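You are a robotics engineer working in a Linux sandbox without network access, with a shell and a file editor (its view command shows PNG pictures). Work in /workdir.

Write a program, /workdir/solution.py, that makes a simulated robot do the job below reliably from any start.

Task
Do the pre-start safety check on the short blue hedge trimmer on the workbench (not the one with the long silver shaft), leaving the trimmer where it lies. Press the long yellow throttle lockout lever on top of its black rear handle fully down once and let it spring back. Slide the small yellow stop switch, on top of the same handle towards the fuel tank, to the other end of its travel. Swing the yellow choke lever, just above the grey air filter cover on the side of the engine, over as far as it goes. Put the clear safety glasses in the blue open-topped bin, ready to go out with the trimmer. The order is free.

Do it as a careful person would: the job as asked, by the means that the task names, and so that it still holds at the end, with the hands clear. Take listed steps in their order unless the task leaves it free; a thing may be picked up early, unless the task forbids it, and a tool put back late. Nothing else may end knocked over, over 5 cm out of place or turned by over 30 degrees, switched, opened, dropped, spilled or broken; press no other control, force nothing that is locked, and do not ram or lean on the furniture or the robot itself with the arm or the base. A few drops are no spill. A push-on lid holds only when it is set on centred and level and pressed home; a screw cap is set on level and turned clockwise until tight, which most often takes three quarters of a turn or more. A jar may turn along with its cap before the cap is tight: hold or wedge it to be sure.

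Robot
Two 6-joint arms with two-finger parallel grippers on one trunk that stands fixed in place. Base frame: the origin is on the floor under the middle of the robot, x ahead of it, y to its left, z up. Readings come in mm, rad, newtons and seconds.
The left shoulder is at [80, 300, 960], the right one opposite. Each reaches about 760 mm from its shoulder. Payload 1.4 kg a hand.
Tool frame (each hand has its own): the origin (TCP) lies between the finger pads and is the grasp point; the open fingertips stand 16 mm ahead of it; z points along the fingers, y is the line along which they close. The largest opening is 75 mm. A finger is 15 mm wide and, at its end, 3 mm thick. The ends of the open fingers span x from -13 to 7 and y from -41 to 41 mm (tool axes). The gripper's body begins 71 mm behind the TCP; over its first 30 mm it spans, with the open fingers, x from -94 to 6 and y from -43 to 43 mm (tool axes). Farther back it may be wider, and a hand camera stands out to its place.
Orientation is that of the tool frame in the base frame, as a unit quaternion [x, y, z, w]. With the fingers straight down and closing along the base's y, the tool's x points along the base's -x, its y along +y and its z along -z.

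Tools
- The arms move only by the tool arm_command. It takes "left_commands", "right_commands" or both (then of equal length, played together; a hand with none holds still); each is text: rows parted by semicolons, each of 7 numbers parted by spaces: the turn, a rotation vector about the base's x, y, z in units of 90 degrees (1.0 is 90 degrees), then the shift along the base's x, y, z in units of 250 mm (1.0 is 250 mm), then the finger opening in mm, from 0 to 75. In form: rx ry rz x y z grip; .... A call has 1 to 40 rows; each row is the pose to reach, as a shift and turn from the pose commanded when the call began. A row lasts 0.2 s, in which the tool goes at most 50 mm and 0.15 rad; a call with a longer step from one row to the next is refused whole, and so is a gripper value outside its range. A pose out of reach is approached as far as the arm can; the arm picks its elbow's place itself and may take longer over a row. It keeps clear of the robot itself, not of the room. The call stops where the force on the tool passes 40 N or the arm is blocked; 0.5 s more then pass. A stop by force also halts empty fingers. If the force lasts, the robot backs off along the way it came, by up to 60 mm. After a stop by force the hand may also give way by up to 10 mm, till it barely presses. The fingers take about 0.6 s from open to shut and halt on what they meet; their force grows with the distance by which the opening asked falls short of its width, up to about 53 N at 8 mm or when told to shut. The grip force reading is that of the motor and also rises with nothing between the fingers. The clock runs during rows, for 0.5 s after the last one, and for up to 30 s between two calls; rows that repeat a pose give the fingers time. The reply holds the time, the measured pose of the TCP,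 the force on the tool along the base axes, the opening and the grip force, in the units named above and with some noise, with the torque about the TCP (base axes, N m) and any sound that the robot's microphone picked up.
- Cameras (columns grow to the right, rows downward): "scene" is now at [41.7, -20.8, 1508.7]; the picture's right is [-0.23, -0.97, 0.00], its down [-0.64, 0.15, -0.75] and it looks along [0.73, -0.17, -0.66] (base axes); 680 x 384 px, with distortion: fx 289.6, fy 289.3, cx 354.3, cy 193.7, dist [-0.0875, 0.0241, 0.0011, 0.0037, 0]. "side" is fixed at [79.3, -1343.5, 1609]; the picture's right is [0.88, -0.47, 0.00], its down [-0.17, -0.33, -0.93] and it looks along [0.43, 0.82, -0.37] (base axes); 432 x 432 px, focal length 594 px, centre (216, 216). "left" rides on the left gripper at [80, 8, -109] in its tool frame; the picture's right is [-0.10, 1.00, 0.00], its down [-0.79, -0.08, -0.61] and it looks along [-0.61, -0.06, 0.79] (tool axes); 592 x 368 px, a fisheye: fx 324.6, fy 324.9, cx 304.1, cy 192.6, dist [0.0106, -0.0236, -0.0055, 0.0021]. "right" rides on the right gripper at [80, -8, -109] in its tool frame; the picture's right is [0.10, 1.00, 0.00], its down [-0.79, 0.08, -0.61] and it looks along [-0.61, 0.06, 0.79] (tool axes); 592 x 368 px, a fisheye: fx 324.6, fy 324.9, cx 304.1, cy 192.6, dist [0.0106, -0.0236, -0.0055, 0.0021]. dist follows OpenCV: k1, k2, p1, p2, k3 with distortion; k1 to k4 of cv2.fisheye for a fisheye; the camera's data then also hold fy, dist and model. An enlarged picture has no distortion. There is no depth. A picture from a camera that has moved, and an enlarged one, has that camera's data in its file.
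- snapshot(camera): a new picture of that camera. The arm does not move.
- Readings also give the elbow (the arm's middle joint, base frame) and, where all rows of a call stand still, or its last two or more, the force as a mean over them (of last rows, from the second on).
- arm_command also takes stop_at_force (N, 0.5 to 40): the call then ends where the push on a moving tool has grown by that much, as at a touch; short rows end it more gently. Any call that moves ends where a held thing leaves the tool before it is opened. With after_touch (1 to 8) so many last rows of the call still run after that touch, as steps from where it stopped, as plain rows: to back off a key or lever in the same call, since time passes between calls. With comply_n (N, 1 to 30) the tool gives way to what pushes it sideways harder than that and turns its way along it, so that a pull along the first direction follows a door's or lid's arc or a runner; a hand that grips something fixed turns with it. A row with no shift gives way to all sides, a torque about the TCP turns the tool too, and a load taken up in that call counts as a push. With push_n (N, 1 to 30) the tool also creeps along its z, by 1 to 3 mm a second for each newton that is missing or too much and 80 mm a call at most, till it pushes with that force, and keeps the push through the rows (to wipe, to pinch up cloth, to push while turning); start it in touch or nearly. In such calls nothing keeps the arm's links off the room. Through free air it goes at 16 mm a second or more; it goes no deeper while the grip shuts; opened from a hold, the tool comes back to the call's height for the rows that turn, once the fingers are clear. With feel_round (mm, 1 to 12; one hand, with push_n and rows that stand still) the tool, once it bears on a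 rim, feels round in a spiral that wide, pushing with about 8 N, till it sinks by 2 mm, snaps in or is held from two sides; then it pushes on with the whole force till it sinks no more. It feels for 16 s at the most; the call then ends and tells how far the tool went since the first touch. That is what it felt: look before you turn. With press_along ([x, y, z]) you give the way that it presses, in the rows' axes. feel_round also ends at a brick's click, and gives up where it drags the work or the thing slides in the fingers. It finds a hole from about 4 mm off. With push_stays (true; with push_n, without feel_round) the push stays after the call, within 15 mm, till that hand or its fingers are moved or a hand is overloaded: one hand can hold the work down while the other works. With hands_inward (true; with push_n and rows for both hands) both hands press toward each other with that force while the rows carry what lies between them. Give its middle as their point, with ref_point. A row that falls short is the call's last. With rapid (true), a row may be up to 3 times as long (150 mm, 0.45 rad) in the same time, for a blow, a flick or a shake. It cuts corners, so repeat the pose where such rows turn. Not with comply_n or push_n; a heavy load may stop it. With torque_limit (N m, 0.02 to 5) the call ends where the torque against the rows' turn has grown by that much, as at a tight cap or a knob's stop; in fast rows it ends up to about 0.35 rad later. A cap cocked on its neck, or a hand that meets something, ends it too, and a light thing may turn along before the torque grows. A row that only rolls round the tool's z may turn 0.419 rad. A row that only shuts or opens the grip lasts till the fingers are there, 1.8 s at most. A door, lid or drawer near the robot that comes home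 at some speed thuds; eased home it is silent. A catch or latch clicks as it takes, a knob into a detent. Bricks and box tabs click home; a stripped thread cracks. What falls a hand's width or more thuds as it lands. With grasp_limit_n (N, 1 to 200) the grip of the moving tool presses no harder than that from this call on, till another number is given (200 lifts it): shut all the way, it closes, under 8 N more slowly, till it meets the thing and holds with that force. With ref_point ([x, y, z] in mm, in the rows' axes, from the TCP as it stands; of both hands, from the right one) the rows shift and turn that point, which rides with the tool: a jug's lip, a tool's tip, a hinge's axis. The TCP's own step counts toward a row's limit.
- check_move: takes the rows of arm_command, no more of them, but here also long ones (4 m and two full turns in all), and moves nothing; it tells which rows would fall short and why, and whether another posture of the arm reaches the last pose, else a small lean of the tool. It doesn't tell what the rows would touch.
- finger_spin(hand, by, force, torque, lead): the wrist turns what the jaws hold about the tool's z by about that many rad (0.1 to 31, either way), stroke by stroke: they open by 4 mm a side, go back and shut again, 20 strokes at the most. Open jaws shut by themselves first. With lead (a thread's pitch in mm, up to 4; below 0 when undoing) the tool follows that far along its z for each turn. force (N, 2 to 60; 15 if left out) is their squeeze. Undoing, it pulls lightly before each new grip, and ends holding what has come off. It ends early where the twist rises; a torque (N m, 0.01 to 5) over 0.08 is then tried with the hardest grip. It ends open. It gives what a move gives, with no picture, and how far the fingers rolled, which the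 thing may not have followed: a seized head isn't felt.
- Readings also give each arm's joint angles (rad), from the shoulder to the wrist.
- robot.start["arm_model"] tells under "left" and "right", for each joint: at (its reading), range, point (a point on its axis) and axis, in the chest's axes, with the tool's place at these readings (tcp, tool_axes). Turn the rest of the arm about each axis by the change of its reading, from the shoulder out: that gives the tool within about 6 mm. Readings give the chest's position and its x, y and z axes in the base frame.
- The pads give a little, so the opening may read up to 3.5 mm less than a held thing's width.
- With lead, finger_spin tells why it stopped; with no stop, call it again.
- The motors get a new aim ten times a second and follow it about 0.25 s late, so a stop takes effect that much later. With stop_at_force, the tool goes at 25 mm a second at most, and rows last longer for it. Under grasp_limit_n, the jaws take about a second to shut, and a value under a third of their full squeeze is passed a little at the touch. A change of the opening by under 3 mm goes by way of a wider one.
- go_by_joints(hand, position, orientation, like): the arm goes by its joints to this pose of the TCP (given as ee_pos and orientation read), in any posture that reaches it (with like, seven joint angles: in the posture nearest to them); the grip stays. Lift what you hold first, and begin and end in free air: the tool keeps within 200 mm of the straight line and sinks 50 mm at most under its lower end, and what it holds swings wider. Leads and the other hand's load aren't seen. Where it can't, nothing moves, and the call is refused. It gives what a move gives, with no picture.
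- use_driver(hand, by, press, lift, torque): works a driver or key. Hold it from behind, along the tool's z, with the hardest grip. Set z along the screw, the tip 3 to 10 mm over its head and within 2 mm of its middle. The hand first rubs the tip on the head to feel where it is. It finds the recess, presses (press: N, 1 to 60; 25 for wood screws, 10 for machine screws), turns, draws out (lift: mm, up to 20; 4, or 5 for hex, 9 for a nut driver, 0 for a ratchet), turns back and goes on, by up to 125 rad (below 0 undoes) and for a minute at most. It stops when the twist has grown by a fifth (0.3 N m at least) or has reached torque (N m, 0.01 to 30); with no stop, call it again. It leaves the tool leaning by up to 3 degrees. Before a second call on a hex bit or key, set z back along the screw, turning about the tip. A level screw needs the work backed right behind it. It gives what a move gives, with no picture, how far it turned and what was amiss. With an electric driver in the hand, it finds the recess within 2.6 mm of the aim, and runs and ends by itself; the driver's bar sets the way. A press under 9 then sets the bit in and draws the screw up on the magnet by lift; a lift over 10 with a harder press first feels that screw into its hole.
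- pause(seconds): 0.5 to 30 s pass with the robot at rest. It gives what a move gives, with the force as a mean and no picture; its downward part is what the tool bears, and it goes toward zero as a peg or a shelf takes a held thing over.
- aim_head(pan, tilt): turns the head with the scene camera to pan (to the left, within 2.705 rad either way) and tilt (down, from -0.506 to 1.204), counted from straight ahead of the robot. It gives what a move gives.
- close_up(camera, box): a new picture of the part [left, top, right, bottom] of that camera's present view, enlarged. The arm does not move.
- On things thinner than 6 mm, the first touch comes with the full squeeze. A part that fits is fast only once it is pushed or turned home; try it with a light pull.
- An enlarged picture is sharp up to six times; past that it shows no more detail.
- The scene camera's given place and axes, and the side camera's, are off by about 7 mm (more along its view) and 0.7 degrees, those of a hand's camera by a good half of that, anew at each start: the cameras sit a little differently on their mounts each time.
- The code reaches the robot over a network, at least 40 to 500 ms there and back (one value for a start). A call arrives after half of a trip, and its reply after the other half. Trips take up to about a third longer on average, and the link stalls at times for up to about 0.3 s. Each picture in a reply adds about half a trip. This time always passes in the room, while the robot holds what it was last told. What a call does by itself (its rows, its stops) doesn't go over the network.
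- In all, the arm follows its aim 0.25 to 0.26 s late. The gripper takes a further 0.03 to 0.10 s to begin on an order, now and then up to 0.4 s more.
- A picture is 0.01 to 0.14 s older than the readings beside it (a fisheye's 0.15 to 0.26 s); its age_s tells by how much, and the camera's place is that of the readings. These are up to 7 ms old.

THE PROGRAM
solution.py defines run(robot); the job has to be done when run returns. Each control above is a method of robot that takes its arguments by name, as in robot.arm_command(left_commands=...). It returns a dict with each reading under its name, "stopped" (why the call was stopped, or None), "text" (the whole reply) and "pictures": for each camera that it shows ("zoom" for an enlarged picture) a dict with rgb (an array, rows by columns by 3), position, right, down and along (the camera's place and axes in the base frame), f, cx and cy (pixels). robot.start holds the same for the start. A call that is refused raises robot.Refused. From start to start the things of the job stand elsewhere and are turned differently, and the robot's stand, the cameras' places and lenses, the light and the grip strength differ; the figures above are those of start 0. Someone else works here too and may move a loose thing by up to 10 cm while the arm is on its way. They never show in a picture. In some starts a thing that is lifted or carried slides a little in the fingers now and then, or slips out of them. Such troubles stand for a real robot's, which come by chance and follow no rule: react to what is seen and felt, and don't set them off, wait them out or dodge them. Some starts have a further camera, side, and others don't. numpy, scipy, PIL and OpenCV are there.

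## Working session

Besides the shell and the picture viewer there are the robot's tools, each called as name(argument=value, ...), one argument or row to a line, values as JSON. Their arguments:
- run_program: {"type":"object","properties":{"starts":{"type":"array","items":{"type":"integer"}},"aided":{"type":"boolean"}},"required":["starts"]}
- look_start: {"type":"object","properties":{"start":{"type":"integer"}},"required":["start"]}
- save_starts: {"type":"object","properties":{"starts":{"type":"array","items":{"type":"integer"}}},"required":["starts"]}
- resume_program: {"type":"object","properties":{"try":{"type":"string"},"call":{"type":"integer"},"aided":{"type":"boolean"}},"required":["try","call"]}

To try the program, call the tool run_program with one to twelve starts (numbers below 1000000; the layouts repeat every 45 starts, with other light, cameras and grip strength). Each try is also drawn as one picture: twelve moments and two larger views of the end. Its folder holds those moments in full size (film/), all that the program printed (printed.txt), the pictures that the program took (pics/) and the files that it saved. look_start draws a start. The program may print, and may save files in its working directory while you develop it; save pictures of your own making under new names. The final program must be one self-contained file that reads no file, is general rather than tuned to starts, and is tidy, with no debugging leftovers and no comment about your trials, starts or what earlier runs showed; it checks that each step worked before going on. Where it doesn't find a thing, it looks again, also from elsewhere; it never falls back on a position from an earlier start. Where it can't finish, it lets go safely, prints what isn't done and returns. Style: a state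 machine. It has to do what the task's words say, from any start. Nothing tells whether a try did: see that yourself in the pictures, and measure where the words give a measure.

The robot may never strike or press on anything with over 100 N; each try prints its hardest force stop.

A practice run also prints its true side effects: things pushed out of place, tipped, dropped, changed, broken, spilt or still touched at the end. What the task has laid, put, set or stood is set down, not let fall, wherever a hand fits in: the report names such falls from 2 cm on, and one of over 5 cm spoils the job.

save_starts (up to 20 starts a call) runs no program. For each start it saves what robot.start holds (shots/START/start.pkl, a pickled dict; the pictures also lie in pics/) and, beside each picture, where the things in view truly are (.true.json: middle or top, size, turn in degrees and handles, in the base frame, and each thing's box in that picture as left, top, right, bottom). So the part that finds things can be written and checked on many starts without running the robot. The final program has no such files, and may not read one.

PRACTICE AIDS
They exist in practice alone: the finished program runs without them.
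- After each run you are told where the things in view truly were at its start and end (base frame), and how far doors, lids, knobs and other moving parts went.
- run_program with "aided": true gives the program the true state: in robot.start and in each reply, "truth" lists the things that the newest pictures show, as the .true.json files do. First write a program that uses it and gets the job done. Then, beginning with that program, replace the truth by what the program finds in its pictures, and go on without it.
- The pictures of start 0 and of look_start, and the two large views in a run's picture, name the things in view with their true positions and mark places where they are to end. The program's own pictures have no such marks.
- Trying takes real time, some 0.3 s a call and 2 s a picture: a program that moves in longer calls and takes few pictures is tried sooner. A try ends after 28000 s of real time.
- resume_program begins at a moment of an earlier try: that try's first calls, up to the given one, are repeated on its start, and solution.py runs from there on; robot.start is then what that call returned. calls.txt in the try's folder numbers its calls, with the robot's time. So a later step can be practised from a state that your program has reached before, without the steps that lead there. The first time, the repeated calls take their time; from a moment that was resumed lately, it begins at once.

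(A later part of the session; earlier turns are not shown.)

```bash
cd /workdir/runs; for s in 468 494; do echo == $s; sed '/TASK lever/q' 065_start$s/notes.txt | grep -v 'bring\|travel\|switch\|choke' | cut -c1-200; done
```

```text
== 468
 L0 t 93/96 [632 372 927] -0 -0.0 -0.0 0.0
TASK glasses 1
 L1 b 0.96/0.90 [ 652 -205  918] -147
 L2 g 0.96 rest 0 [507  64 921] -90
 L3 g 0.95 up [ 0.01 -0.01  1.  ] hid 0.1 [506  63 921] -91
edge -156.0 0.29
pinch False 5 156
direct 7 173
plan 0 7 5 x=-0 dip=48 fwd=6 lean=10 back=-10 q=None -> fall=3 low=2 tilt=9 roll=7 clear=11 q=[20, 57, 33, 51, 31, 40]
shift right [-2.5  1.6 -0. ]
 L4 g 0.91 j=18/6 tip=[ 17 -24 100] gap=26
 L5 g 0.82 j=9/1 tip=[  9 -29  39] gap=26
 L6 g 0.81 j=2/1 tip=[  7 -18  45] gap=26
 L7 g 0.75 j=3/1 tip=[ -3 -20  14] gap=26
 L8 g 0.80 j=1/0 tip=[ -7 -15  17] gap=26
gap 3.5
way out [  0. -54.   0.] -11.0 28.0 22.0 31.0
  load 3.5 [([500.0, 17.0, 1004.0], -87.0, 17, [975.0, 1034.0]), ([638.0, -194.0, 982.0], -146.0, 0, [920.0, 1045.0])]
 L9 g held 0.72/0.72 j=4/2 tip=[ -9 -19  16] gap=4
  view 623 -0.26 0.8 [17. 29. 53. 69. 36. 30.]
 L10 b 0.91/0.71 j=75/23 tip=[ 63  -4 156] gap=4
  load 3.5 [([503.0, -254.0, 1089.0], 156.0, 15, [1053.0, 1124.0]), ([638.0, -194.0, 982.0], -146.0, 0, [920.0, 1045.0])]
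 L11 g held 0.65/0.65 j=2/2 tip=[ -7 -19  15] gap=4
replan 1 x=-1 dip=49 fwd=4 lean=0 back=0 q=None -> fall=1 low=2 tilt=9 roll=9 clear=10 q=[16, 29, 82, 27, 8, 23]
  load 3.5 [([534.0, -181.0, 1139.0], 175.0, 32, [1082.0, 1196.0]), ([638.0, -194.0, 982.0], -146.0, 0, [920.0, 1045.0])]
 L12 g held 0.62/0.61 j=6/2 tip=[-12 -16  15] gap=4
 L13 b watch 0.92/1.00 d=3 False [ 650 -207  920] -147
 L14 b 0.70/0.50 j=23/1 tip=[-12 -65 230] gap=4
replan 0 x=-6 dip=48 fwd=8 lean=0 back=0 q=None -> fall=1 low=2 tilt=8 roll=8 clear=12 q=[14, 32, 83, 23, 12, 26]
  load 3.5 [([567.0, -197.0, 1080.0], 168.0, 28, [1027.0, 1133.0]), ([638.0, -194.0, 982.0], -146.0, 0, [920.0, 1045.0])]
 L15 g held 0.74/0.74 j=3/1 tip=[-11 -15  17] gap=4
 L16 b watch 0.91/0.93 d=3 False [ 650 -207  920] -147
 L17 b 0.88/0.88 j=29/6 tip=[ -4 -58 162] gap=4
replan 0 x=-5 dip=48 fwd=8 lean=0 back=0 q=None -> fall=1 low=2 tilt=7 roll=8 clear=12 q=[12, 44, 59, 39, 11, 30]
  load 4.1 [([608.0, -202.0, 1065.0], 168.0, 15, [1039.0, 1091.0]), ([661.0, -195.0, 982.0], -148.0, 0, [920.0, 1045.0])]
 L18 g held 0.37/0.36 LOST j=7/3 tip=[-11 -18  23] gap=4
 L19 b watch 0.91/1.03 d=26 True [ 673 -207  920] -148
renew 5 1 x=-5 dip=48 fwd=8 lean=0 back=0 q=None -> fall=8 low=2 tilt=16 roll=9 clear=14 q=[20, 59, 34, 41, 36, 40]
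  view 600 -0.25 0.86 [ 18.  31.  44.  62.  38. -15.]
 L20 b 0.86/0.46 LOST j=98/21 tip=[ 70  65 209] gap=4
  view 600 -0.17 0.77 [18. 21. 72. 49. 40. 30.]
 L21 b 0.96/0.84 j=41/13 tip=[107 -44 142] gap=4
  load 4.3 [([508.0, -254.0, 1065.0], 151.0, 7, [1040.0, 1090.0]), ([662.0, -195.0, 982.0], -148.0, 0, [920.0, 1045.0])]
 L22 g held 0.71/0.51 LOST j=6/16 tip=[-16 -15  21] gap=4
replan 0 x=-5 dip=48 fwd=8 lean=0 back=0 q=None -> fall=1 low=2 tilt=7 roll=8 clear=12 q=[13, 56, 37, 50, 18, 35]
  load 3.9 [([612.0, -201.0, 1140.0], 160.0, 22, [1101.0, 1178.0]), ([662.0, -195.0, 982.0], -148.0, 0, [920.0, 1045.0])]
 L23 g held 0.68/0.56 j=7/12 tip=[-16 -15  21] gap=4
 L24 b watch 0.93/0.96 d=3 False [ 674 -208  920] -149
 L25 b 0.85/0.87 j=17/2 tip=[ -4 -54 235] gap=4
replan 0 x=-7 dip=36 fwd=11 lean=0 back=0 q=None -> fall=1 low=2 tilt=3 roll=6 clear=13 q=[13, 51, 53, 29, 23, 31]
  load 3.9 [([646.0, -212.0, 1072.0], 158.0, 19, [1031.0, 1114.0]), ([662.0, -195.0, 982.0], -148.0, 0, [920.0, 1045.0])]
 L26 g held 0.75/0.75 j=3/1 tip=[-13 -16  21] gap=4
 L27 b watch 0.91/1.00 d=3 False [ 674 -208  920] -149
 L28 b 0.93/0.79 j=21/6 tip=[ -8 -48 156] gap=4
replan 3 x=-4 dip=36 fwd=9 lean=0 back=-0 q=None -> fall=2 low=2 tilt=7 roll=9 clear=8 q=[13, 62, 31, 40, 23, 32]
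  load 3.9 [([682.0, -200.0, 1076.0], 158.0, 23, [1030.0, 1121.0]), ([662.0, -195.0, 982.0], -148.0, 0, [920.0, 1045.0])]
 L29 g held 0.85/0.75 j=13/5 tip=[ -7 -13  10] gap=4
 L30 b watch 0.89/1.00 d=3 False [ 674 -208  920] -149
 L31 b 0.94/0.67 j=30/2 tip=[-43 -49 150] gap=4
replan 6 x=1 dip=40 fwd=-1 lean=0 back=-0 q=None -> fall=4 low=1 tilt=13 roll=10 clear=3 q=[12, 65, 32, 40, 24, 35]
  !! stopped in row 7 (right hand): the arm was blocked (hand on something outside); the commanded pose is now the measured one []
TROUBLE the right arm was stopped: stopped in row 7 (right hand): the arm was blocked (hand on something outside); the commanded pose is now the measured one
  !! stopped in row 9 (right hand): the force on the tool passed its limit at 40 N (the readings are from after the stop); the commanded pose is now the measured one []
TROUBLE the right arm was stopped: stopped in row 9 (right hand): the force on the tool passed its limit at 40 N (the readings are from after the stop); the commanded pose is now the measured one
release [-0.1 -1.3 -8.6] 4.0 [-5.1 -3.8  2.9]
[([502.0, 14.0, 951.0], -90.0, 16, [913.0, 990.0]), ([646.0, -207.0, 982.0], -151.0, 0, [920.0, 1045.0])]
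gap 0.0
 L32 t 94/97 [632 372 927] -0 -0.0 -0.0 0.0
TASK glasses 2
 L33 b 0.96/0.88 [ 659 -218  918] -152
 L34 g 0.99 rest 0 [517   4 920] -86
 L35 g 0.93 up [ 0.01 -0.    1.  ] hid 0.0 [518   4 919] -86
edge -156.0 0.3
pinch False 4 43
direct 33 442
plan 0 33 15 x=36 dip=90 fwd=24 lean=20 back=-18 q=None -> fall=15 low=-12 tilt=45 roll=-12 clear=8 q=[12, 53, 34, 49, 12, -4]
 L36 g 0.99 j=11/8 tip=[ 29 -31  98] gap=26
 L37 g 0.98 j=8/1 tip=[ 33 -30  40] gap=26
 L38 g 0.97 j=2/1 tip=[ 35 -23  48] gap=26
 L39 g 0.75 j=2/0 tip=[ 29 -13  19] gap=26
gap 4.7
way out [0. 0. 0.] 29.0 29.0 19.0 41.0
  load 4.7 [([508.0, 10.0, 1012.0], -89.0, 27, [972.0, 1052.0]), ([646.0, -207.0, 982.0], -151.0, 0, [920.0, 1045.0])]
 L40 g held 0.85/0.82 j=5/7 tip=[ 32 -16  15] gap=5
  view 717 -0.21 0.57 [ 18.  25.  53.  59.  38. -15.]
 L41 b 0.78/0.64 j=43/12 tip=[121  33 209] gap=4
  load 4.4 [([511.0, -245.0, 1114.0], 0.0, 57, [1040.0, 1189.0]), ([646.0, -207.0, 982.0], -151.0, 0, [920.0, 1045.0])]
 L42 g held 0.84/0.84 j=2/5 tip=[ 30 -16  17] gap=4
replan 25 x=35 dip=89 fwd=22 lean=0 back=-0 q=None -> fall=16 low=-12 tilt=49 roll=-12 clear=2 q=[18, 54, 34, 52, 19, 0]
  load 4.4 [([585.0, -155.0, 1149.0], -45.0, 67, [1072.0, 1226.0]), ([646.0, -207.0, 982.0], -151.0, 0, [920.0, 1045.0])]
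 L43 g held 0.69/0.69 j=1/1 tip=[ 31 -16  17] gap=4
 L44 b watch 0.92/0.97 d=4 False [ 657 -221  920] -152
 L45 b 0.32/0.00 LOST j=28/0 tip=[ 13 -12 234] gap=4
  load 4.4 [([597.0, -149.0, 1103.0], -39.0, 63, [1027.0, 1180.0]), ([646.0, -207.0, 982.0], -151.0, 0, [920.0, 1045.0])]
 L46 g held 0.67/0.67 j=3/5 tip=[ 33 -15  16] gap=4
 L47 b watch 0.89/1.00 d=4 False [ 657 -221  920] -152
 L48 b 0.83/0.70 j=24/1 tip=[ 30 -16 203] gap=4
replan 30 x=39 dip=87 fwd=24 lean=0 back=-0 q=None -> fall=18 low=-12 tilt=59 roll=-14 clear=2 q=[16, 58, 30, 45, 15, -6]
  load 4.4 [([641.0, -146.0, 1055.0], -31.0, 64, [978.0, 1132.0]), ([646.0, -207.0, 982.0], -151.0, 0, [920.0, 1045.0])]
 L49 b watch 0.88/0.87 d=4 False [ 658 -221  920] -152
 L50 b 0.81/0.73 j=7/1 tip=[-10  -3 156] gap=4
replan 54 x=39 dip=87 fwd=24 lean=0 back=-0 q=None -> fall=24 low=-9 tilt=64 roll=-16 clear=1 q=[16, 58, 31, 40, 17, -8]
  load 4.4 [([660.0, -152.0, 1016.0], -28.0, 63, [939.0, 1092.0]), ([646.0, -207.0, 982.0], -152.0, 0, [920.0, 1045.0])]
 L51 b watch 0.81/0.80 d=5 False [ 659 -221  920] -152
 L52 b 0.95/0.00 LOST j=28/0 tip=[-43  -5 117] gap=4
release [-17.2  -5.2 -40.9] 4.4 [-2.6 -1.   5. ]
[([683.0, -146.0, 1012.0], -38.0, 68, [935.0, 1089.0]), ([658.0, -196.0, 986.0], -157.0, 2, [920.0, 1051.0])]
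gap 0.0
  view 913 -1.52 0.92 [  13.   16.   54.   52.   -4. -106.]
 L53 b 0.88/1.00 j=60/6 tip=[ 87 -25 337] gap=75
  pale 809 0.8
[([659.0, -213.0, 944.0], -61.0, 90, [920.0, 969.0]), ([664.0, -191.0, 982.0], -159.0, 0, [920.0, 1045.0])]
TASK lever 1
== 494
 L0 t 116/118 [727 184 923] 1 -0.0 -0.0 0.0
TASK glasses 1
 L1 b 0.96/0.89 [ 726 -389  916] 6
 L2 g 0.82 rest 0 [ 713 -199  919] -168
 L3 g 0.82 up [ 0.01 -0.01  1.  ] hid 0.0 [ 713 -198  919] -169
edge -160.0 0.3
pinch False 21 490
direct 229 499
staged 89
stage right [ 639. -202.  945.] -139 [  1.  37.  68.  45. -36. -73.]
plan 0 89 21 x=49 dip=57 fwd=-20 lean=20 back=-16 q=None -> fall=59 low=57 tilt=19 roll=15 clear=2 q=[-2, 55, 32, 37, 2, 19]
shift right [-5.1  0.4  5.1]
 L4 g 0.89 j=10/3 tip=[88 -6 87] gap=26
 L5 g 0.77 j=3/1 tip=[55 -5 42] gap=26
 L6 g 0.83 j=2/1 tip=[57 -8 51] gap=26
 L7 g 0.77 j=2/1 tip=[61 -5 35] gap=26
 L8 g 0.80 j=1/1 tip=[56 -6 50] gap=26
 L9 g 0.85 j=2/2 tip=[40 -3 17] gap=26
gap 3.8
way out [0. 0. 0.] 29.0 29.0 14.0 140.0
  load 3.8 [([712.0, -207.0, 1009.0], -166.0, 25, [966.0, 1052.0]), ([716.0, -388.0, 982.0], 6.0, 0, [920.0, 1045.0])]
 L10 g held 0.82/0.77 j=8/7 tip=[ 36 -12  19] gap=4
release [ 0.4  1.5 -3.7] 3.8 [-4.2  0.6 -0.8]
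[([643.0, -208.0, 951.0], -139.0, 23, [912.0, 990.0]), ([716.0, -388.0, 982.0], 6.0, 0, [920.0, 1045.0])]
gap 0.0
 L11 t 115/118 [727 184 922] 1 -0.0 -0.0 0.0
TASK glasses 2
 L12 b 0.95/0.87 [ 726 -390  915] 6
 L13 g 0.78 rest 0 [ 650 -208  920] -154
 L14 g 0.82 up [ 0.01 -0.01  1.  ] hid 0.0 [ 652 -208  917] -155
edge -160.0 0.3
pinch False 8 362
direct 176 565
staged 209
plan 0 176 35 x=-51 dip=49 fwd=29 lean=10 back=8 q=None -> fall=41 low=34 tilt=13 roll=8 clear=2 q=[-8, 59, 31, 27, -23, -4]
 L15 g 0.82 j=11/3 tip=[-19 -20  83] gap=26
 L16 g 0.63 j=1/0 tip=[-42  -8  47] gap=26
 L17 g 0.47 LOST j=16/2 tip=[-48   7  20] gap=26
TROUBLE the glasses could not be recognised from the hand
 L18 t 114/118 [727 184 922] 1 -0.0 -0.0 0.0
TASK glasses 3
 L19 b 0.95/0.86 [ 726 -389  916] 6
 L20 g 0.79 rest 0 [ 649 -207  920] -155
 L21 g 0.82 up [ 0.01 -0.01  1.  ] hid 0.0 [ 652 -208  918] -155
edge -160.0 0.3
pinch False 8 363
direct 201 565
staged 235
plan 0 201 20 x=-30 dip=45 fwd=23 lean=10 back=10 q=None -> fall=51 low=43 tilt=16 roll=5 clear=1 q=[-8, 58, 31, 34, -32, -13]
 L22 g 0.85 j=11/3 tip=[ -2 -19  86] gap=26
 L23 g 0.84 j=4/1 tip=[-19 -14  45] gap=26
 L24 g 0.63 j=4/2 tip=[-37 -15  16] gap=26
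gap 5.0
way out [0. 0. 0.] 32.0 32.0 24.0 77.0
  load 4.7 [([648.0, -211.0, 990.0], -149.0, 9, [958.0, 1022.0]), ([716.0, -388.0, 982.0], 6.0, 0, [920.0, 1045.0])]
 L25 g held 0.78/0.74 j=2/7 tip=[-39 -12  21] gap=5
  view 587 -0.07 0.93 [-26.  29.  55.  39. -24. -57.]
 L26 b 0.91/0.88 j=16/4 tip=[-143 -129  210] gap=5
  load 4.7 [([573.0, -565.0, 1144.0], -134.0, 38, [1104.0, 1184.0]), ([716.0, -388.0, 982.0], 6.0, 0, [920.0, 1045.0])]
 L27 g held 0.71/0.71 j=5/2 tip=[-43 -12  17] gap=5
replan 208 x=-35 dip=46 fwd=22 lean=0 back=0 q=None -> fall=57 low=44 tilt=22 roll=7 clear=1 q=[-7, 60, 31, 26, -27, -4]
  load 4.7 [([682.0, -333.0, 1174.0], -133.0, 33, [1115.0, 1233.0]), ([716.0, -388.0, 982.0], 6.0, 0, [920.0, 1045.0])]
 L28 g held 0.66/0.66 j=7/2 tip=[-39 -12  23] gap=5
 L29 b watch 0.94/1.00 d=1 False [ 720 -387  920] 6
 L30 b 0.00/0.00 LOST j=0/0 tip=[-19  85 270] gap=5
  load 4.7 [([693.0, -335.0, 1142.0], -135.0, 31, [1085.0, 1199.0]), ([716.0, -388.0, 982.0], 6.0, 0, [920.0, 1045.0])]
 L31 g held 0.80/0.80 j=1/3 tip=[-38 -12  22] gap=5
 L32 b watch 0.93/1.00 d=2 False [ 721 -387  920] 6
 L33 b 0.00/0.00 LOST j=0/0 tip=[ -6  82 236] gap=5
  load 4.7 [([705.0, -335.0, 1091.0], -136.0, 27, [1037.0, 1145.0]), ([716.0, -388.0, 982.0], 6.0, 0, [920.0, 1045.0])]
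 L34 g held 0.72/0.72 j=1/0 tip=[-39 -12  23] gap=5
 L35 b watch 0.90/1.00 d=3 False [ 722 -388  920] 7
 L36 b 0.82/0.53 j=4/1 tip=[  8  86 187] gap=5
replan 205 x=-31 dip=45 fwd=22 lean=0 back=0 q=None -> fall=56 low=45 tilt=19 roll=3 clear=1 q=[-5, 60, 29, 28, -21, -8]
  load 4.7 [([713.0, -343.0, 1043.0], -141.0, 22, [996.0, 1090.0]), ([716.0, -388.0, 982.0], 6.0, 0, [920.0, 1045.0])]
 L37 b watch 0.85/0.83 d=4 False [ 723 -388  920] 7
 L38 b 0.99/0.23 LOST j=9/1 tip=[ 21  68 131] gap=5
release [1.5 2.5 9.9] 4.7 [-8.7  0.8 -0.8]
[([715.0, -344.0, 986.0], -142.0, 17, [944.0, 1029.0]), ([717.0, -388.0, 982.0], 6.0, 0, [920.0, 1045.0])]
gap 0.0
  view 659 -1.42 0.62 [-12.  39.  46.  37.   1. 104.]
 L39 b 0.85/0.80 j=24/2 tip=[-22  -7 212] gap=75
  pale 1482 1.0
[([704.0, -342.0, 945.0], -133.0, 0, [924.0, 967.0]), ([717.0, -388.0, 982.0], 6.0, 0, [920.0, 1045.0])]
TASK lever 1
```

```bash
cd /workdir/dev; for f in be.py be2.py be3.py lg.py pld.py plc.py truth.py off.py; do echo "#### $f"; cat $f; done; nproc; free -g | head -2; df -h /workdir | tail -1
```

```text
#### be.py
from lg import *
import glob,os,re
# error of the glasses' middle in the bin's frame: estimate minus truth, at each hand fit of the bin while laden
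def tp(t): return Pose(turn('z',t['yaw']),[*t['centre'][:2],920.])
for d in sorted(sum([glob.glob(f'/workdir/runs/{r}_*') for r in sys.argv[1:]],[])):
    run=os.path.basename(d)
    try: L=load(run)
    except Exception as e: continue
    out=[]; G=None
    for i,e in enumerate(L):
        if not e.get('tool') or not e.get('truth'): continue
        tool=e['tool'] if isinstance(e['tool'],Pose) else Pose(*e['tool']); P=e['pose'] if isinstance(e['pose'],Pose) else Pose(*e['pose'])
        if e['name']=='glasses' and e['gap']<14 and e['found']: G=tool.inverse()@P
        if e['name']=='bin' and e['gap']<14 and G is not None:
            T={t['name']:t for t in e['truth']}
            if 'safety glasses' not in T or 'parts bin' not in T: continue
            B=tp(T['parts bin']); true=B.local(np.array(T['safety glasses']['centre'],float)); g=(tool@G)(vec(0,5.5,21))
            pr=e['prior'] if isinstance(e['prior'],Pose) else Pose(*e['prior'])
            rad=turn('z',B.yaw-bearing(B.p-vec(60,-300,0)))
            f=lambda X:' '.join(f'{v:.0f}' for v in rad@(X.local(g)-true))
            out.append(f"L{i} z{true[2]:.0f} ({f(pr)})"+(f">({f(P)})" if e['found'] else ''))
    if out: print(run[:3]+run[9:],f'{norm((B.p-vec(60,-300,0))[:2]):.0f}',' '.join(out))
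#### be2.py
from lg import *
import glob,os,re
def tp(t): return Pose(turn('z',t['yaw']),[*t['centre'][:2],920.])
def anch(view,before,pose,last,slack):
    cues=bin_cues(view,pose,3); cues=cues[np.abs(misfit(view,pose,cues))<1.5]
    return refine(view,before,lambda *_:cues,(40,15,last),before(BIN_MIDDLE),slack)[0]
V=[(4,(8,1.5)),(8,(8,1.5)),(12,(8,1.5)),(8,(6,2.5))]
E=[];W=[]
for d in sorted(sum([glob.glob(f'/workdir/runs/{r}_*') for r in sys.argv[1:]],[])):
    run=os.path.basename(d)
    try: L=load(run)
    except Exception as e: continue
    G=None; seen=None
    for i,e in enumerate(L):
        if e['name']=='bin' and not e['v'].fisheye and not e.get('reach'):
            if seen is not None and G is not None and i and L[i-1]['name']!='trimmer':
                f=lambda P:norm(grounded(e['v'],P,np.zeros((1,3)))(BIN_INSIDE)-seen(BIN_INSIDE)).max()
                W.append([f(e['P'])]+[f(anch(e['v'],seen,e['P'],*v)) for v in V])
                if max(W[-1])>12: print('watch',run,i,np.round(W[-1]))
            elif e['found']: seen=grounded(e['v'],e['P'],np.zeros((1,3))); G=None
        if not e.get('tool'): continue
        tool=e['T']; P=e['P']
        if e['name']=='glasses' and e['gap']<14 and e['found']: G=tool.inverse()@P
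        if e['name']=='bin' and e['gap']<14 and G is not None and e['found'] and e['reach']<=20:
            pr=Pose(*e['prior']); g=(tool@G)(vec(0,5.5,21)); X=[pr,P]+[anch(e['v'],pr,P,*v) for v in V]
            T={t['name']:t for t in e['truth'] or []}
            if 'safety glasses' not in T or 'parts bin' not in T:
                j=[norm(x.local(g)-pr.local(g)) for x in X[1:]]
                if max(j)>15: print('jump',run,i,np.round(j))
                continue
            B=tp(T['parts bin']); true=B.local(np.array(T['safety glasses']['centre'],float))
            E.append([norm(x.local(g)-true) for x in X])
E=np.array(E); print(len(E),'rms',np.sqrt((E**2).mean(0)).round(1),'max',E.max(0).round(),'p90',np.percentile(E,90,axis=0).round(1)); W=np.array(W); print(len(W),np.percentile(W,[50,90,99],axis=0).round(1))
#### be3.py
from lg import *
import glob,os
rng=np.random.default_rng(0); B=Bin(); R=[];W=[]
for d in sorted(glob.glob('/workdir/runs/04[123]_*')):
    L=load(os.path.basename(d)); seen=None; G=False;n=0
    for i,e in enumerate(L):
        if e['name']=='glasses' and e['T'] and e['gap']<14: G=True
        if e['name']=='trimmer': G=False
        if e['name']!='bin': continue
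        def off(P,dist): a=rng.uniform(0,360); return P.turned(turn('z',rng.uniform(-1,1)*dist/4),P.p).shifted(turn('z',a)@vec(dist,0,0))
        if not e['v'].fisheye:
            if not G or seen is None: seen=grounded(e['v'],e['P'],np.zeros((1,3)))
            else:
                n+=1
                for dist in (0,30,90) if n==2 else (0,):
                    b=off(seen,dist); P0,o,s=B.fit(e['v'],b,100,span(24,12)); P=grounded(e['v'],B.steadied(e['v'],P0,b),np.zeros((1,3))); P0=grounded(e['v'],P0,np.zeros((1,3)))
                    r=(dist,round(norm(P(BIN_INSIDE)-b(BIN_INSIDE)).max()),round(norm(P(BIN_INSIDE)-seen(BIN_INSIDE)).max()),round(norm(P0(BIN_INSIDE)-seen(BIN_INSIDE)).max()),int(o>0.7 and s>0.55))
                    if dist: R.append(r)
                    elif max(r[2:4])>12: print(d[-12:],i,r)
print(sorted(R))
#### lg.py
from ov import *
import pickle,sys
def load(run):
    L=[]
    import glob
    for path in sorted(glob.glob(f'/workdir/runs/{run}/log*.pkl')):
      with open(path,'rb') as f:
        while True:
            try: L.append(pickle.load(f))
            except EOFError: break
    if isinstance(L[0],list): L=L[0]
    for d in L:
        v=View.__new__(View); v.__dict__.update(d['view']); v.rgb,v.blind=[cv2.imdecode(a,-1) if a.ndim==1 else a for a in (v.rgb,v.blind)]; v.rgb=v.rgb.astype(np.float32); d['v']=v; d['P']=Pose(*d['pose']); d['T']=d['tool'] and Pose(*d['tool'])
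        d['tr']={t['name'].replace('short hedge trimmer ',''):t for t in d.get('truth') or [] if isinstance(t,dict)}
    return L
def picture(d,k=1,P=None):
    v=d['v']; P=P or d['P']; n=d.get('name','trimmer')
    if n=='trimmer': im=draw(v,P,None,d['states'],k=k)
    elif n=='bin': im=draw(v,P,bin_cues(v,P,4),k=k,extra=[(P(bin_outline(v,P)[0]),(255,0,0))])
    else: im=draw(v,P,k=k,extra=[(P(f[0]),(255,0,0)) for f in glasses_features(v,P)])
    b=cv2.resize(v.blind,None,fx=k,fy=k); im[cv2.morphologyEx(b,cv2.MORPH_GRADIENT,np.ones((2,2)))>0]=(0,255,255)
    return im[::-1,::-1].copy() if v.fisheye else im
if __name__=='__main__':
    L=load(sys.argv[1]); ims=[]
    for i in map(int,sys.argv[2:]):
        im=picture(L[i]); cv2.putText(im,str(i),(5,20),0,.7,(255,255,0),2); ims.append(im)
    sheet(ims,3)
#### pld.py
import re,sys
def rd(f):
    out={};cur=None
    for l in open(f):
        m=re.match(r'([\d,-]+) edge',l)
        if m: cur=m[1]; out[cur]=[0,'']; st=None; S=False
        if l.startswith('staged'): st=l
        if l.startswith('stage '): S=True
        if l.startswith('plan'):
            t=st if S else l
            v=dict(re.findall(r'(x|dip|fall|low|clear|tilt)=(-?\d+)',t))
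            out[cur]=[int(v['fall']),('S' if S else '')+l.split()[2]+' x{x} d{dip} f{fall} lo{low} c{clear} t{tilt}'.format(**v)]
        if 'no way' in l: out[cur]=[99,'none']
    return out
R=[rd(f) for f in sys.argv[2:]]
for k in R[-1]:
    if max(r[k][0] for r in R if k in r)>int(sys.argv[1]): print(k,' > '.join(r[k][1] for r in R if k in r))
#### plc.py
import re,sys
def rd(f):
    out={};cur=None
    for l in open(f):
        m=re.match(r'([\d,-]+) edge',l)
        if m: cur=m[1]; out[cur]=''; st=None; S=False
        if l.startswith('staged'): st=re.findall(r'fall=(-?\d+)',l)
        if l.startswith('stage '): out[cur]+='S'+l.split()[1][0]+' '; S=True
        if l.startswith('plan'):
            v=re.findall(r'(?:x|lean|fall)=(-?\d+)',l)
            out[cur]+='/'.join(l.split()[2:4])+f' x{v[0]} l{v[1]} f{st[0] if S else v[2]}'
        if 'no way' in l: out[cur]+='999/ none'
    return out
R=[rd(f) for f in sys.argv[2:]]
print(' | '.join(f"{k}: "+' > '.join(r[k] for r in R) for k in R[0] if int(re.search(r'(\d+)/',R[-1][k])[1])>int(sys.argv[1])))
#### truth.py
import pickle,json,numpy as np,glob
def truth(s):
    T={}
    for f in glob.glob(f'/workdir/shots/{s}/pics/*.true.json'):
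        for t in json.load(open(f))['things']: T[t['name'].replace('short hedge trimmer ','')]=t
    return T
def frame(T):
    c=T['choke lever']; l=T['throttle lockout lever']
    ax=-np.array(l['axis']); yaw=np.arctan2(ax[1],ax[0])
    R=np.array([[np.cos(yaw),-np.sin(yaw),0],[np.sin(yaw),np.cos(yaw),0],[0,0,1]])
    o=np.array(l['pivot'])-R@np.array([0,105,126])
    return o,R,np.degrees(yaw)
def start(s): return pickle.load(open(f'/workdir/shots/{s}/start.pkl','rb'))
#### off.py
from lg import *
import glob,os,sys
from pl0 import tr,Rb
r=Rb(); r.start=tr.start(24); A=Arm(r,'right')
np.set_printoptions(linewidth=200,suppress=True,precision=0)
import pickle
out=[]
for d in sorted(glob.glob('/workdir/runs/0[45]*_start*')):
    f=d+'/log0.pkl'
    if not os.path.exists(f): continue
    L=[]
    with open(f,'rb') as h:
        try:
            while 1: L.append(pickle.load(h))
        except Exception: pass
    for i,e in enumerate(L):
        if e['name']=='glasses' and e.get('reach')==24 and e['found'] and e['tool']:
            T=Pose(*e['tool']); P0=Pose(*e['prior']); P=Pose(*e['pose'])
            # last hand fit before gripping
            k=i
            while k+1<len(L) and L[k+1]['name']=='glasses' and 'reach' in L[k+1] and L[k+1]['found']: k+=1
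            T2=Pose(*L[k]['tool']); P2=Pose(*L[k]['pose'])
            q=A.posture_at(T2); F=turn('z',q[0])
            out.append((d[-12:],q,(P2(GLASSES_MIDDLE)-P0(GLASSES_MIDDLE))@F,np.degrees(rotvec_of(P2.R@P0.R.T))@F,k-i))
pickle.dump(out,open('off.pkl','wb'))
X=np.array([np.r_[o[2],o[3]] for o in out]); print(len(X),X.mean(0).round(1).tolist(),X.std(0).round(1).tolist())
for o in out[::4]: print(*o)
2
               total        used        free      shared  buff/cache   available
Mem:               3           0           3           0           0           3
/dev/vda        252G   11G   71G  14% /
```

```bash
cd /workdir/dev; sed -n 1,269p src/10_geom.py | grep -v '^$' | cut -c1-140 | sed -n 1,215p
```

```text
"""Pre-start safety check of the short hedge trimmer, and the safety glasses into the blue bin.
The head finds the things by fitting models of their shapes to its pictures; the hands then close in on them by their
own cameras. The state machine is `Job`, at the end. Lengths are in mm and angles in degrees unless said otherwise."""
import collections
import functools
import itertools
import cv2
import numpy as np
from scipy.interpolate import CubicSpline
from scipy.spatial.transform import Rotation
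UP = np.array([0.0, 0.0, 1.0])
BENCH_Z = 920.0
class Trouble(Exception):
    """A step could not be carried out."""
class Slip(Trouble):
    """A move ended because what the fingers held got away."""
# ---------------------------------------------------------------- geometry
def vec(*values):
    return np.array(values, float)
def norm(v):
    return np.linalg.norm(v, axis=-1)
def unit(v):
    return v / np.maximum(norm(v), 1e-9)[..., None]
def rotation(rotvec):
    return cv2.Rodrigues(np.asarray(rotvec, float))[0]
def rotvec_of(matrix):
    return Rotation.from_matrix(matrix).as_rotvec()
def turn(axis, degrees):
    """The matrix of a turn about an axis; a stack of them for an array of angles."""
    cross = np.cross(np.eye(3), np.eye(3)["xyz".index(axis)])
    angle = np.radians(degrees)[..., None, None]
    return np.eye(3) + np.sin(angle) * cross + (1 - np.cos(angle)) * (cross @ cross)
def apply(matrices, vectors):
    return np.einsum("...ij,...j->...i", matrices, vectors)
def orthonormal(matrix):
    u, _, vt = np.linalg.svd(np.asarray(matrix, float))
    return u @ vt
def bearing(v):
    return np.degrees(np.arctan2(v[..., 1], v[..., 0]))
def elevation(v):
    return np.degrees(np.arctan2(v[..., 2], norm(v[..., :2])))
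def tool_axes(heading, dip, roll=0.0):
    """Fingers pointing along `heading`, `dip` below level; at roll 0 the camera hangs below."""
    return turn("z", heading) @ turn("y", 90 + dip) @ turn("z", roll)
class Pose:
    """A rigid placement, or a stack of them; calling it takes points from its frame to the outer one."""
    def __init__(self, axes, origin):
        self.R = np.asarray(axes, float)
        self.p = np.asarray(origin, float)
    def __call__(self, points):
        points = np.asarray(points, float)
        return points @ self.R.swapaxes(-1, -2) + (self.p if points.ndim == 1 else self.p[..., None, :])
    def __matmul__(self, other):
        return Pose(self.R @ other.R, apply(self.R, other.p) + self.p)
    def __getitem__(self, index):
        return Pose(self.R[index], self.p[index])
    def local(self, points):
        return self.inverse()(points)
    def inverse(self):
        back = self.R.swapaxes(-1, -2)
        return Pose(back, -apply(back, self.p))
    def shifted(self, shift):
        return Pose(self.R, self.p + shift)
    def backed(self, distance):
        return self.shifted(-distance * self.R[..., 2])
    def turned(self, matrix, about):
        return Pose(matrix @ self.R, about + matrix @ (self.p - about))
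    @property
    def yaw(self):
        return bearing(self.R[:, 0])
def box_corners(centre, half, tilt=0.0):
    signs = np.array(list(itertools.product((-1, 1), repeat=3)))
    return signs * half @ turn("x", tilt).T + centre
def box_distance(points, boxes):
    """Signed distance from each point to the nearest of the boxes [x0, x1, y0, y1, z0, z1]."""
    nearest, coordinates = np.inf, np.moveaxis(points, -1, 0)
    for box in boxes:
        out = [np.maximum(low - c, c - high) for c, (low, high) in zip(coordinates, box.reshape(3, 2))]
        apart = np.sqrt(sum(np.maximum(o, 0) ** 2 for o in out))
        nearest = np.minimum(nearest, apart + np.minimum(np.maximum.reduce(out), 0))
    return nearest
def behind_boxes(eye, points, boxes):
    """Which of the points the boxes hide from the eye."""
    ray = (points - eye)[..., None, :] + 1e-9
    a, b = ((boxes[:, end::2] - eye[..., None, :]) / ray for end in (0, 1))
    enter, leave = np.minimum(a, b).max(-1), np.maximum(a, b).min(-1)
    return ((enter < leave) & (enter > 0) & (enter < 1)).any(-1)
# ---------------------------------------------------------------- pictures
class View:
    """A picture together with the camera that took it."""
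    def __init__(self, picture):
        self.rgb = np.asarray(picture["rgb"], np.float32)
        self.size = np.array(self.rgb.shape[1::-1])
        self.eye = np.array(picture["position"], float)
        self.axes = orthonormal([picture["right"], picture["down"], picture["along"]])
        self.focal = vec(picture["f"], picture.get("fy", picture["f"]))
        self.centre = vec(picture["cx"], picture["cy"])
        self.fisheye = picture.get("model") == "fisheye"
        self.dist = np.array(picture.get("dist", np.zeros(5)), float)
        self.blind = np.zeros(self.rgb.shape[:2], np.uint8)
    def yellow_edges(self):
        return edge_rating((self.rgb[..., :2].min(-1) - self.rgb[..., 2]) / 12, yellowness(self.rgb))
    def blue_edges(self):
        return edge_rating((self.rgb[..., 2] - self.rgb[..., 0]) / 12, blueness(self.rgb))
    def bin_edges(self):
        return edge_rating((self.rgb[..., 2] - self.rgb[..., 0]) / 12, 2 * coolness(self.rgb))
    def white_edges(self):
        level = 5 * np.log(self.rgb.min(-1) + 10)
        return edge_rating(level, level / 2)
    def project(self, points):
        x, y, z = np.moveaxis((np.asarray(points, float) - self.eye) @ self.axes.T, -1, 0)
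        if self.fisheye:
            r = np.hypot(x, y) + 1e-9
            angle = np.arctan2(r, z)
            scale = angle * np.polyval([*self.dist[3::-1], 1], np.minimum(angle, 1.3) ** 2) / r
            u, v = x * scale, y * scale
        else:
            k1, k2, p1, p2, k3 = self.dist
            x, y = (np.clip(c / np.maximum(z, 1e-3), -3, 3) for c in (x, y))
            r2 = x * x + y * y
            radial = np.polyval([k3, k2, k1, 1], np.minimum(r2, 3))
            u = x * radial + 2 * p1 * x * y + p2 * (r2 + 2 * x * x)
            v = y * radial + p1 * (r2 + 2 * y * y) + 2 * p2 * x * y
        return np.stack([u, v], -1) * self.focal + self.centre
    def rays(self, pixels):
        flat = ((np.asarray(pixels, float) - self.centre) / self.focal).reshape(-1, 1, 2)
        undistort = cv2.fisheye.undistortPoints if self.fisheye else cv2.undistortPoints
        flat = undistort(flat, np.eye(3), self.dist).reshape(-1, 2)
        return unit(np.c_[flat, np.ones(len(flat))] @ self.axes)
    def on_level(self, pixels, z):
        """Where the rays through the pixels meet the level plane at height z."""
        rays = self.rays(pixels)
        return self.eye + rays * ((z - self.eye[2]) / np.minimum(rays[:, 2], -1e-3))[:, None]
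    def facing(self, point):
        """The camera's axes, turned to look at the point."""
        along = unit(point - self.eye)
        right = unit(np.cross(self.axes[1], along))
        return np.array([right, np.cross(along, right), along])
    def pixels_per_mm(self, points):
        offset = np.asarray(points, float) - self.eye
        return self.focal[0] / (norm(offset) if self.fisheye else np.abs(offset @ self.axes[2]))
    def box_round(self, point, width):
        """A part of the picture, about `width` mm wide, round the point."""
        half = self.size * min(0.49, width * self.pixels_per_mm(point) / self.size[0] / 2)
        middle = np.clip(self.project(point), half, self.size - half)
        return np.r_[middle - half, middle + half].astype(int).tolist()
    def silhouette(self, corners, radius):
        """A mask of the convex body that has these corners and is rounded by the radius."""
        mask, hull = np.zeros_like(self.blind), cv2.convexHull((16 * self.project(corners)).astype(np.int32))
        cv2.fillConvexPoly(mask, hull, 1, shift=4)
        return cv2.polylines(mask, [hull], True, 1, max(1, int(2 * radius * self.pixels_per_mm(corners[0]))), shift=4)
    def shows(self, pixels, margin=2):
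        inside = ((pixels >= margin) & (pixels <= self.size - 1 - margin)).all(-1)
        return inside & (sample(self.blind, pixels, cv2.INTER_NEAREST) == 0)
def sample(image, pixels, how=cv2.INTER_LINEAR):
    """The image's values at an array of pixel positions; zero outside it."""
    shape, count = pixels.shape[:-1], pixels[..., 0].size
    grid = np.zeros(((count // 1000 + 1) * 1000, 2), np.float32)
    grid[:count] = pixels.reshape(-1, 2)
    values = cv2.remap(image, grid.reshape(-1, 1000, 2), None, how)
    return values.reshape(-1, *image.shape[2:])[:count].reshape(shape + image.shape[2:])
def ramp(values, low, high):
    return np.clip((values - low) / (high - low), 0, 1).astype(np.float32)
def blur(image, sigma):
    return cv2.GaussianBlur(image, (0, 0), sigma)
def yellowness(rgb):
    r, g, b = np.moveaxis(rgb, -1, 0)
    return ramp((np.minimum(r, g) - b) / (g + 12), 0.42, 0.6) * ramp(g / (r + 5), 0.5, 0.6)
def blueness(rgb):
    r, _, b = np.moveaxis(rgb, -1, 0)
    return ramp((b - r) / (b + 15), 0.12, 0.3)
def coolness(rgb):
    """One for blue and zero for wood; a blue wall that mirrors the wood lies between."""
    r, _, b = np.moveaxis(rgb, -1, 0)
    return (blueness(rgb) + ramp((b - r) / (b + 15), -0.45, -0.1)) / 2
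def darkness(rgb):
    value = rgb.max(-1)
    return ramp(value / np.percentile(value, 80), 0.4, 0.22)
def peak_of(scores):
    """The (column, row) of the highest score, to a fraction of a cell, or None at the border."""
    row, col = np.unravel_index(scores.argmax(), scores.shape)
    if not (0 < row < scores.shape[0] - 1 and 0 < col < scores.shape[1] - 1):
        return None
    lines = scores[row, col - 1:col + 2], scores[row - 1:row + 2, col]
    return vec(col, row) + [0.5 * (a - c) / min(a - 2 * b + c, -1e-9) for a, b, c in lines]
```

```bash
cd /workdir/dev; python3 be.py 065; python3 lg.py 065_start468 10 14 17 21 25 31; cat pl0.py
```

```text
065468 593 L10 z169 (-10 -6 -14)>(60 9 -3) L14 z219 (64 28 -16)>(62 21 6) L17 z160 (56 30 7)>(30 34 -3) L20 z236 (1 1 -18) L21 z145 (-4 1 -18)>(23 28 1) L25 z220 (16 52 -7)>(9 44 8) L28 z152 (4 58 6)>(-14 52 -3) L31 z158 (-23 56 -32)>(-15 59 -4) L41 z194 (3 5 -20)>(22 -33 -12) L45 z229 (5 -43 -14) L48 z183 (9 -37 -12)>(-7 -28 3) L50 z135 (-14 -30 3)>(-11 -25 0) L52 z96 (-16 -25 -5)
065494 662 L26 z224 (11 3 -6)>(-2 -2 3) L30 z254 (-5 -10 -0) L33 z222 (-3 -9 -1) L36 z171 (-1 -8 -1)>(-3 -5 1) L38 z123 (-5 -7 0)
(736, 1776, 3)
from sol import *
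import truth as tr, time, sys
class Rb: pass
def tp(t): return Pose(turn('z',t['yaw']),[*t['centre'][:2],920])
def clearance(obst,centres,radii):
    return np.min([(box_distance(P.local(centres),B)-radii).min(-1) for P,B in obst],0)
def lens_grasps(xs=(0,30,45,54)):
    out=[]
    for x in sorted({*xs,*[-x for x in xs]}):
        k=np.argmin(np.abs(BROW[:,0]-x)); p,t=BROW[k,:3],BROW[k,3:]
        for flip in (0,180):
            for dip in (45,60,75,90,105,120,135):
                R=tool_axes(bearing(t)+flip,dip); out.append((Pose(R,vec(p[0],p[1],34)),(round(p[0]),flip,dip)))
    return out
rng=np.random.default_rng(0)
def hand_poses(arm,B,obst,N=60000):
    az=bearing(B.p-arm.base)-B.yaw
    tips=rng.uniform([-62,-110,15],[62,105,130],(N,3)); 
    R=turn('z',az)@turn('y',rng.uniform(95,195,N))@turn('x',rng.uniform(-55,55,N))@turn('z',rng.uniform(-112,112,N))
    H=at_tip(R,tips); H=H[arm.ease(B@H)>6][:12000]
    c=clearance(obst,*arm.spheres(B@H,20)); return H[c>6],c[c>6]
if __name__=='__main__':
  for s in map(int,sys.argv[1:]) if sys.argv[1:] else range(45):
    t0=time.time(); T=tr.truth(s); r=Rb(); r.start=tr.start(s); o,R,yaw=tr.frame(T); P=Pose(R,o); G=tp(T['safety glasses']); B=tp(T['parts bin'])
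    obst=[(P,TRIMMER_BOXES),(P,vec([-245,700,-1200,900,-40,0])),(B,BIN_BOXES)]; arm=Arm(r,'right')
    H,c=hand_poses(arm,B,obst); best=[]
    for g,tag in lens_grasps():
      for lean in (0,20,-20):
        gl=g.turned(rotation(np.radians(lean)*np.cross(UP,g.R[:,1])),g.p); pose=G@gl
        if arm.ease(pose)<6 or arm.ease(pose.backed(70))<0 or clearance(obst,*arm.spheres(pose,22))<8: continue
        pts=H(g.local(np.vstack([GLASSES,GLASSES_MIDDLE]))); ok=(np.abs(pts[...,0]).max(1)<66)&(np.abs(pts[...,1]).max(1)<107)&(pts[...,2].min(1)>-2)
        if ok.any(): i=np.flatnonzero(ok)[pts[ok,-1,2].argmin()]; best.append((round(pts[i,-1,2]-BIN_FLOOR-25),round(pts[i,:,2].min()-3),tag,lean,arm.posture_at(B@H[i]).round().astype(int).tolist()))
        break
    best.sort(); print(s,len(c),len(best),best[:1],[b[0] for b in best if b[3]==0][:1],round(time.time()-t0,1))
```

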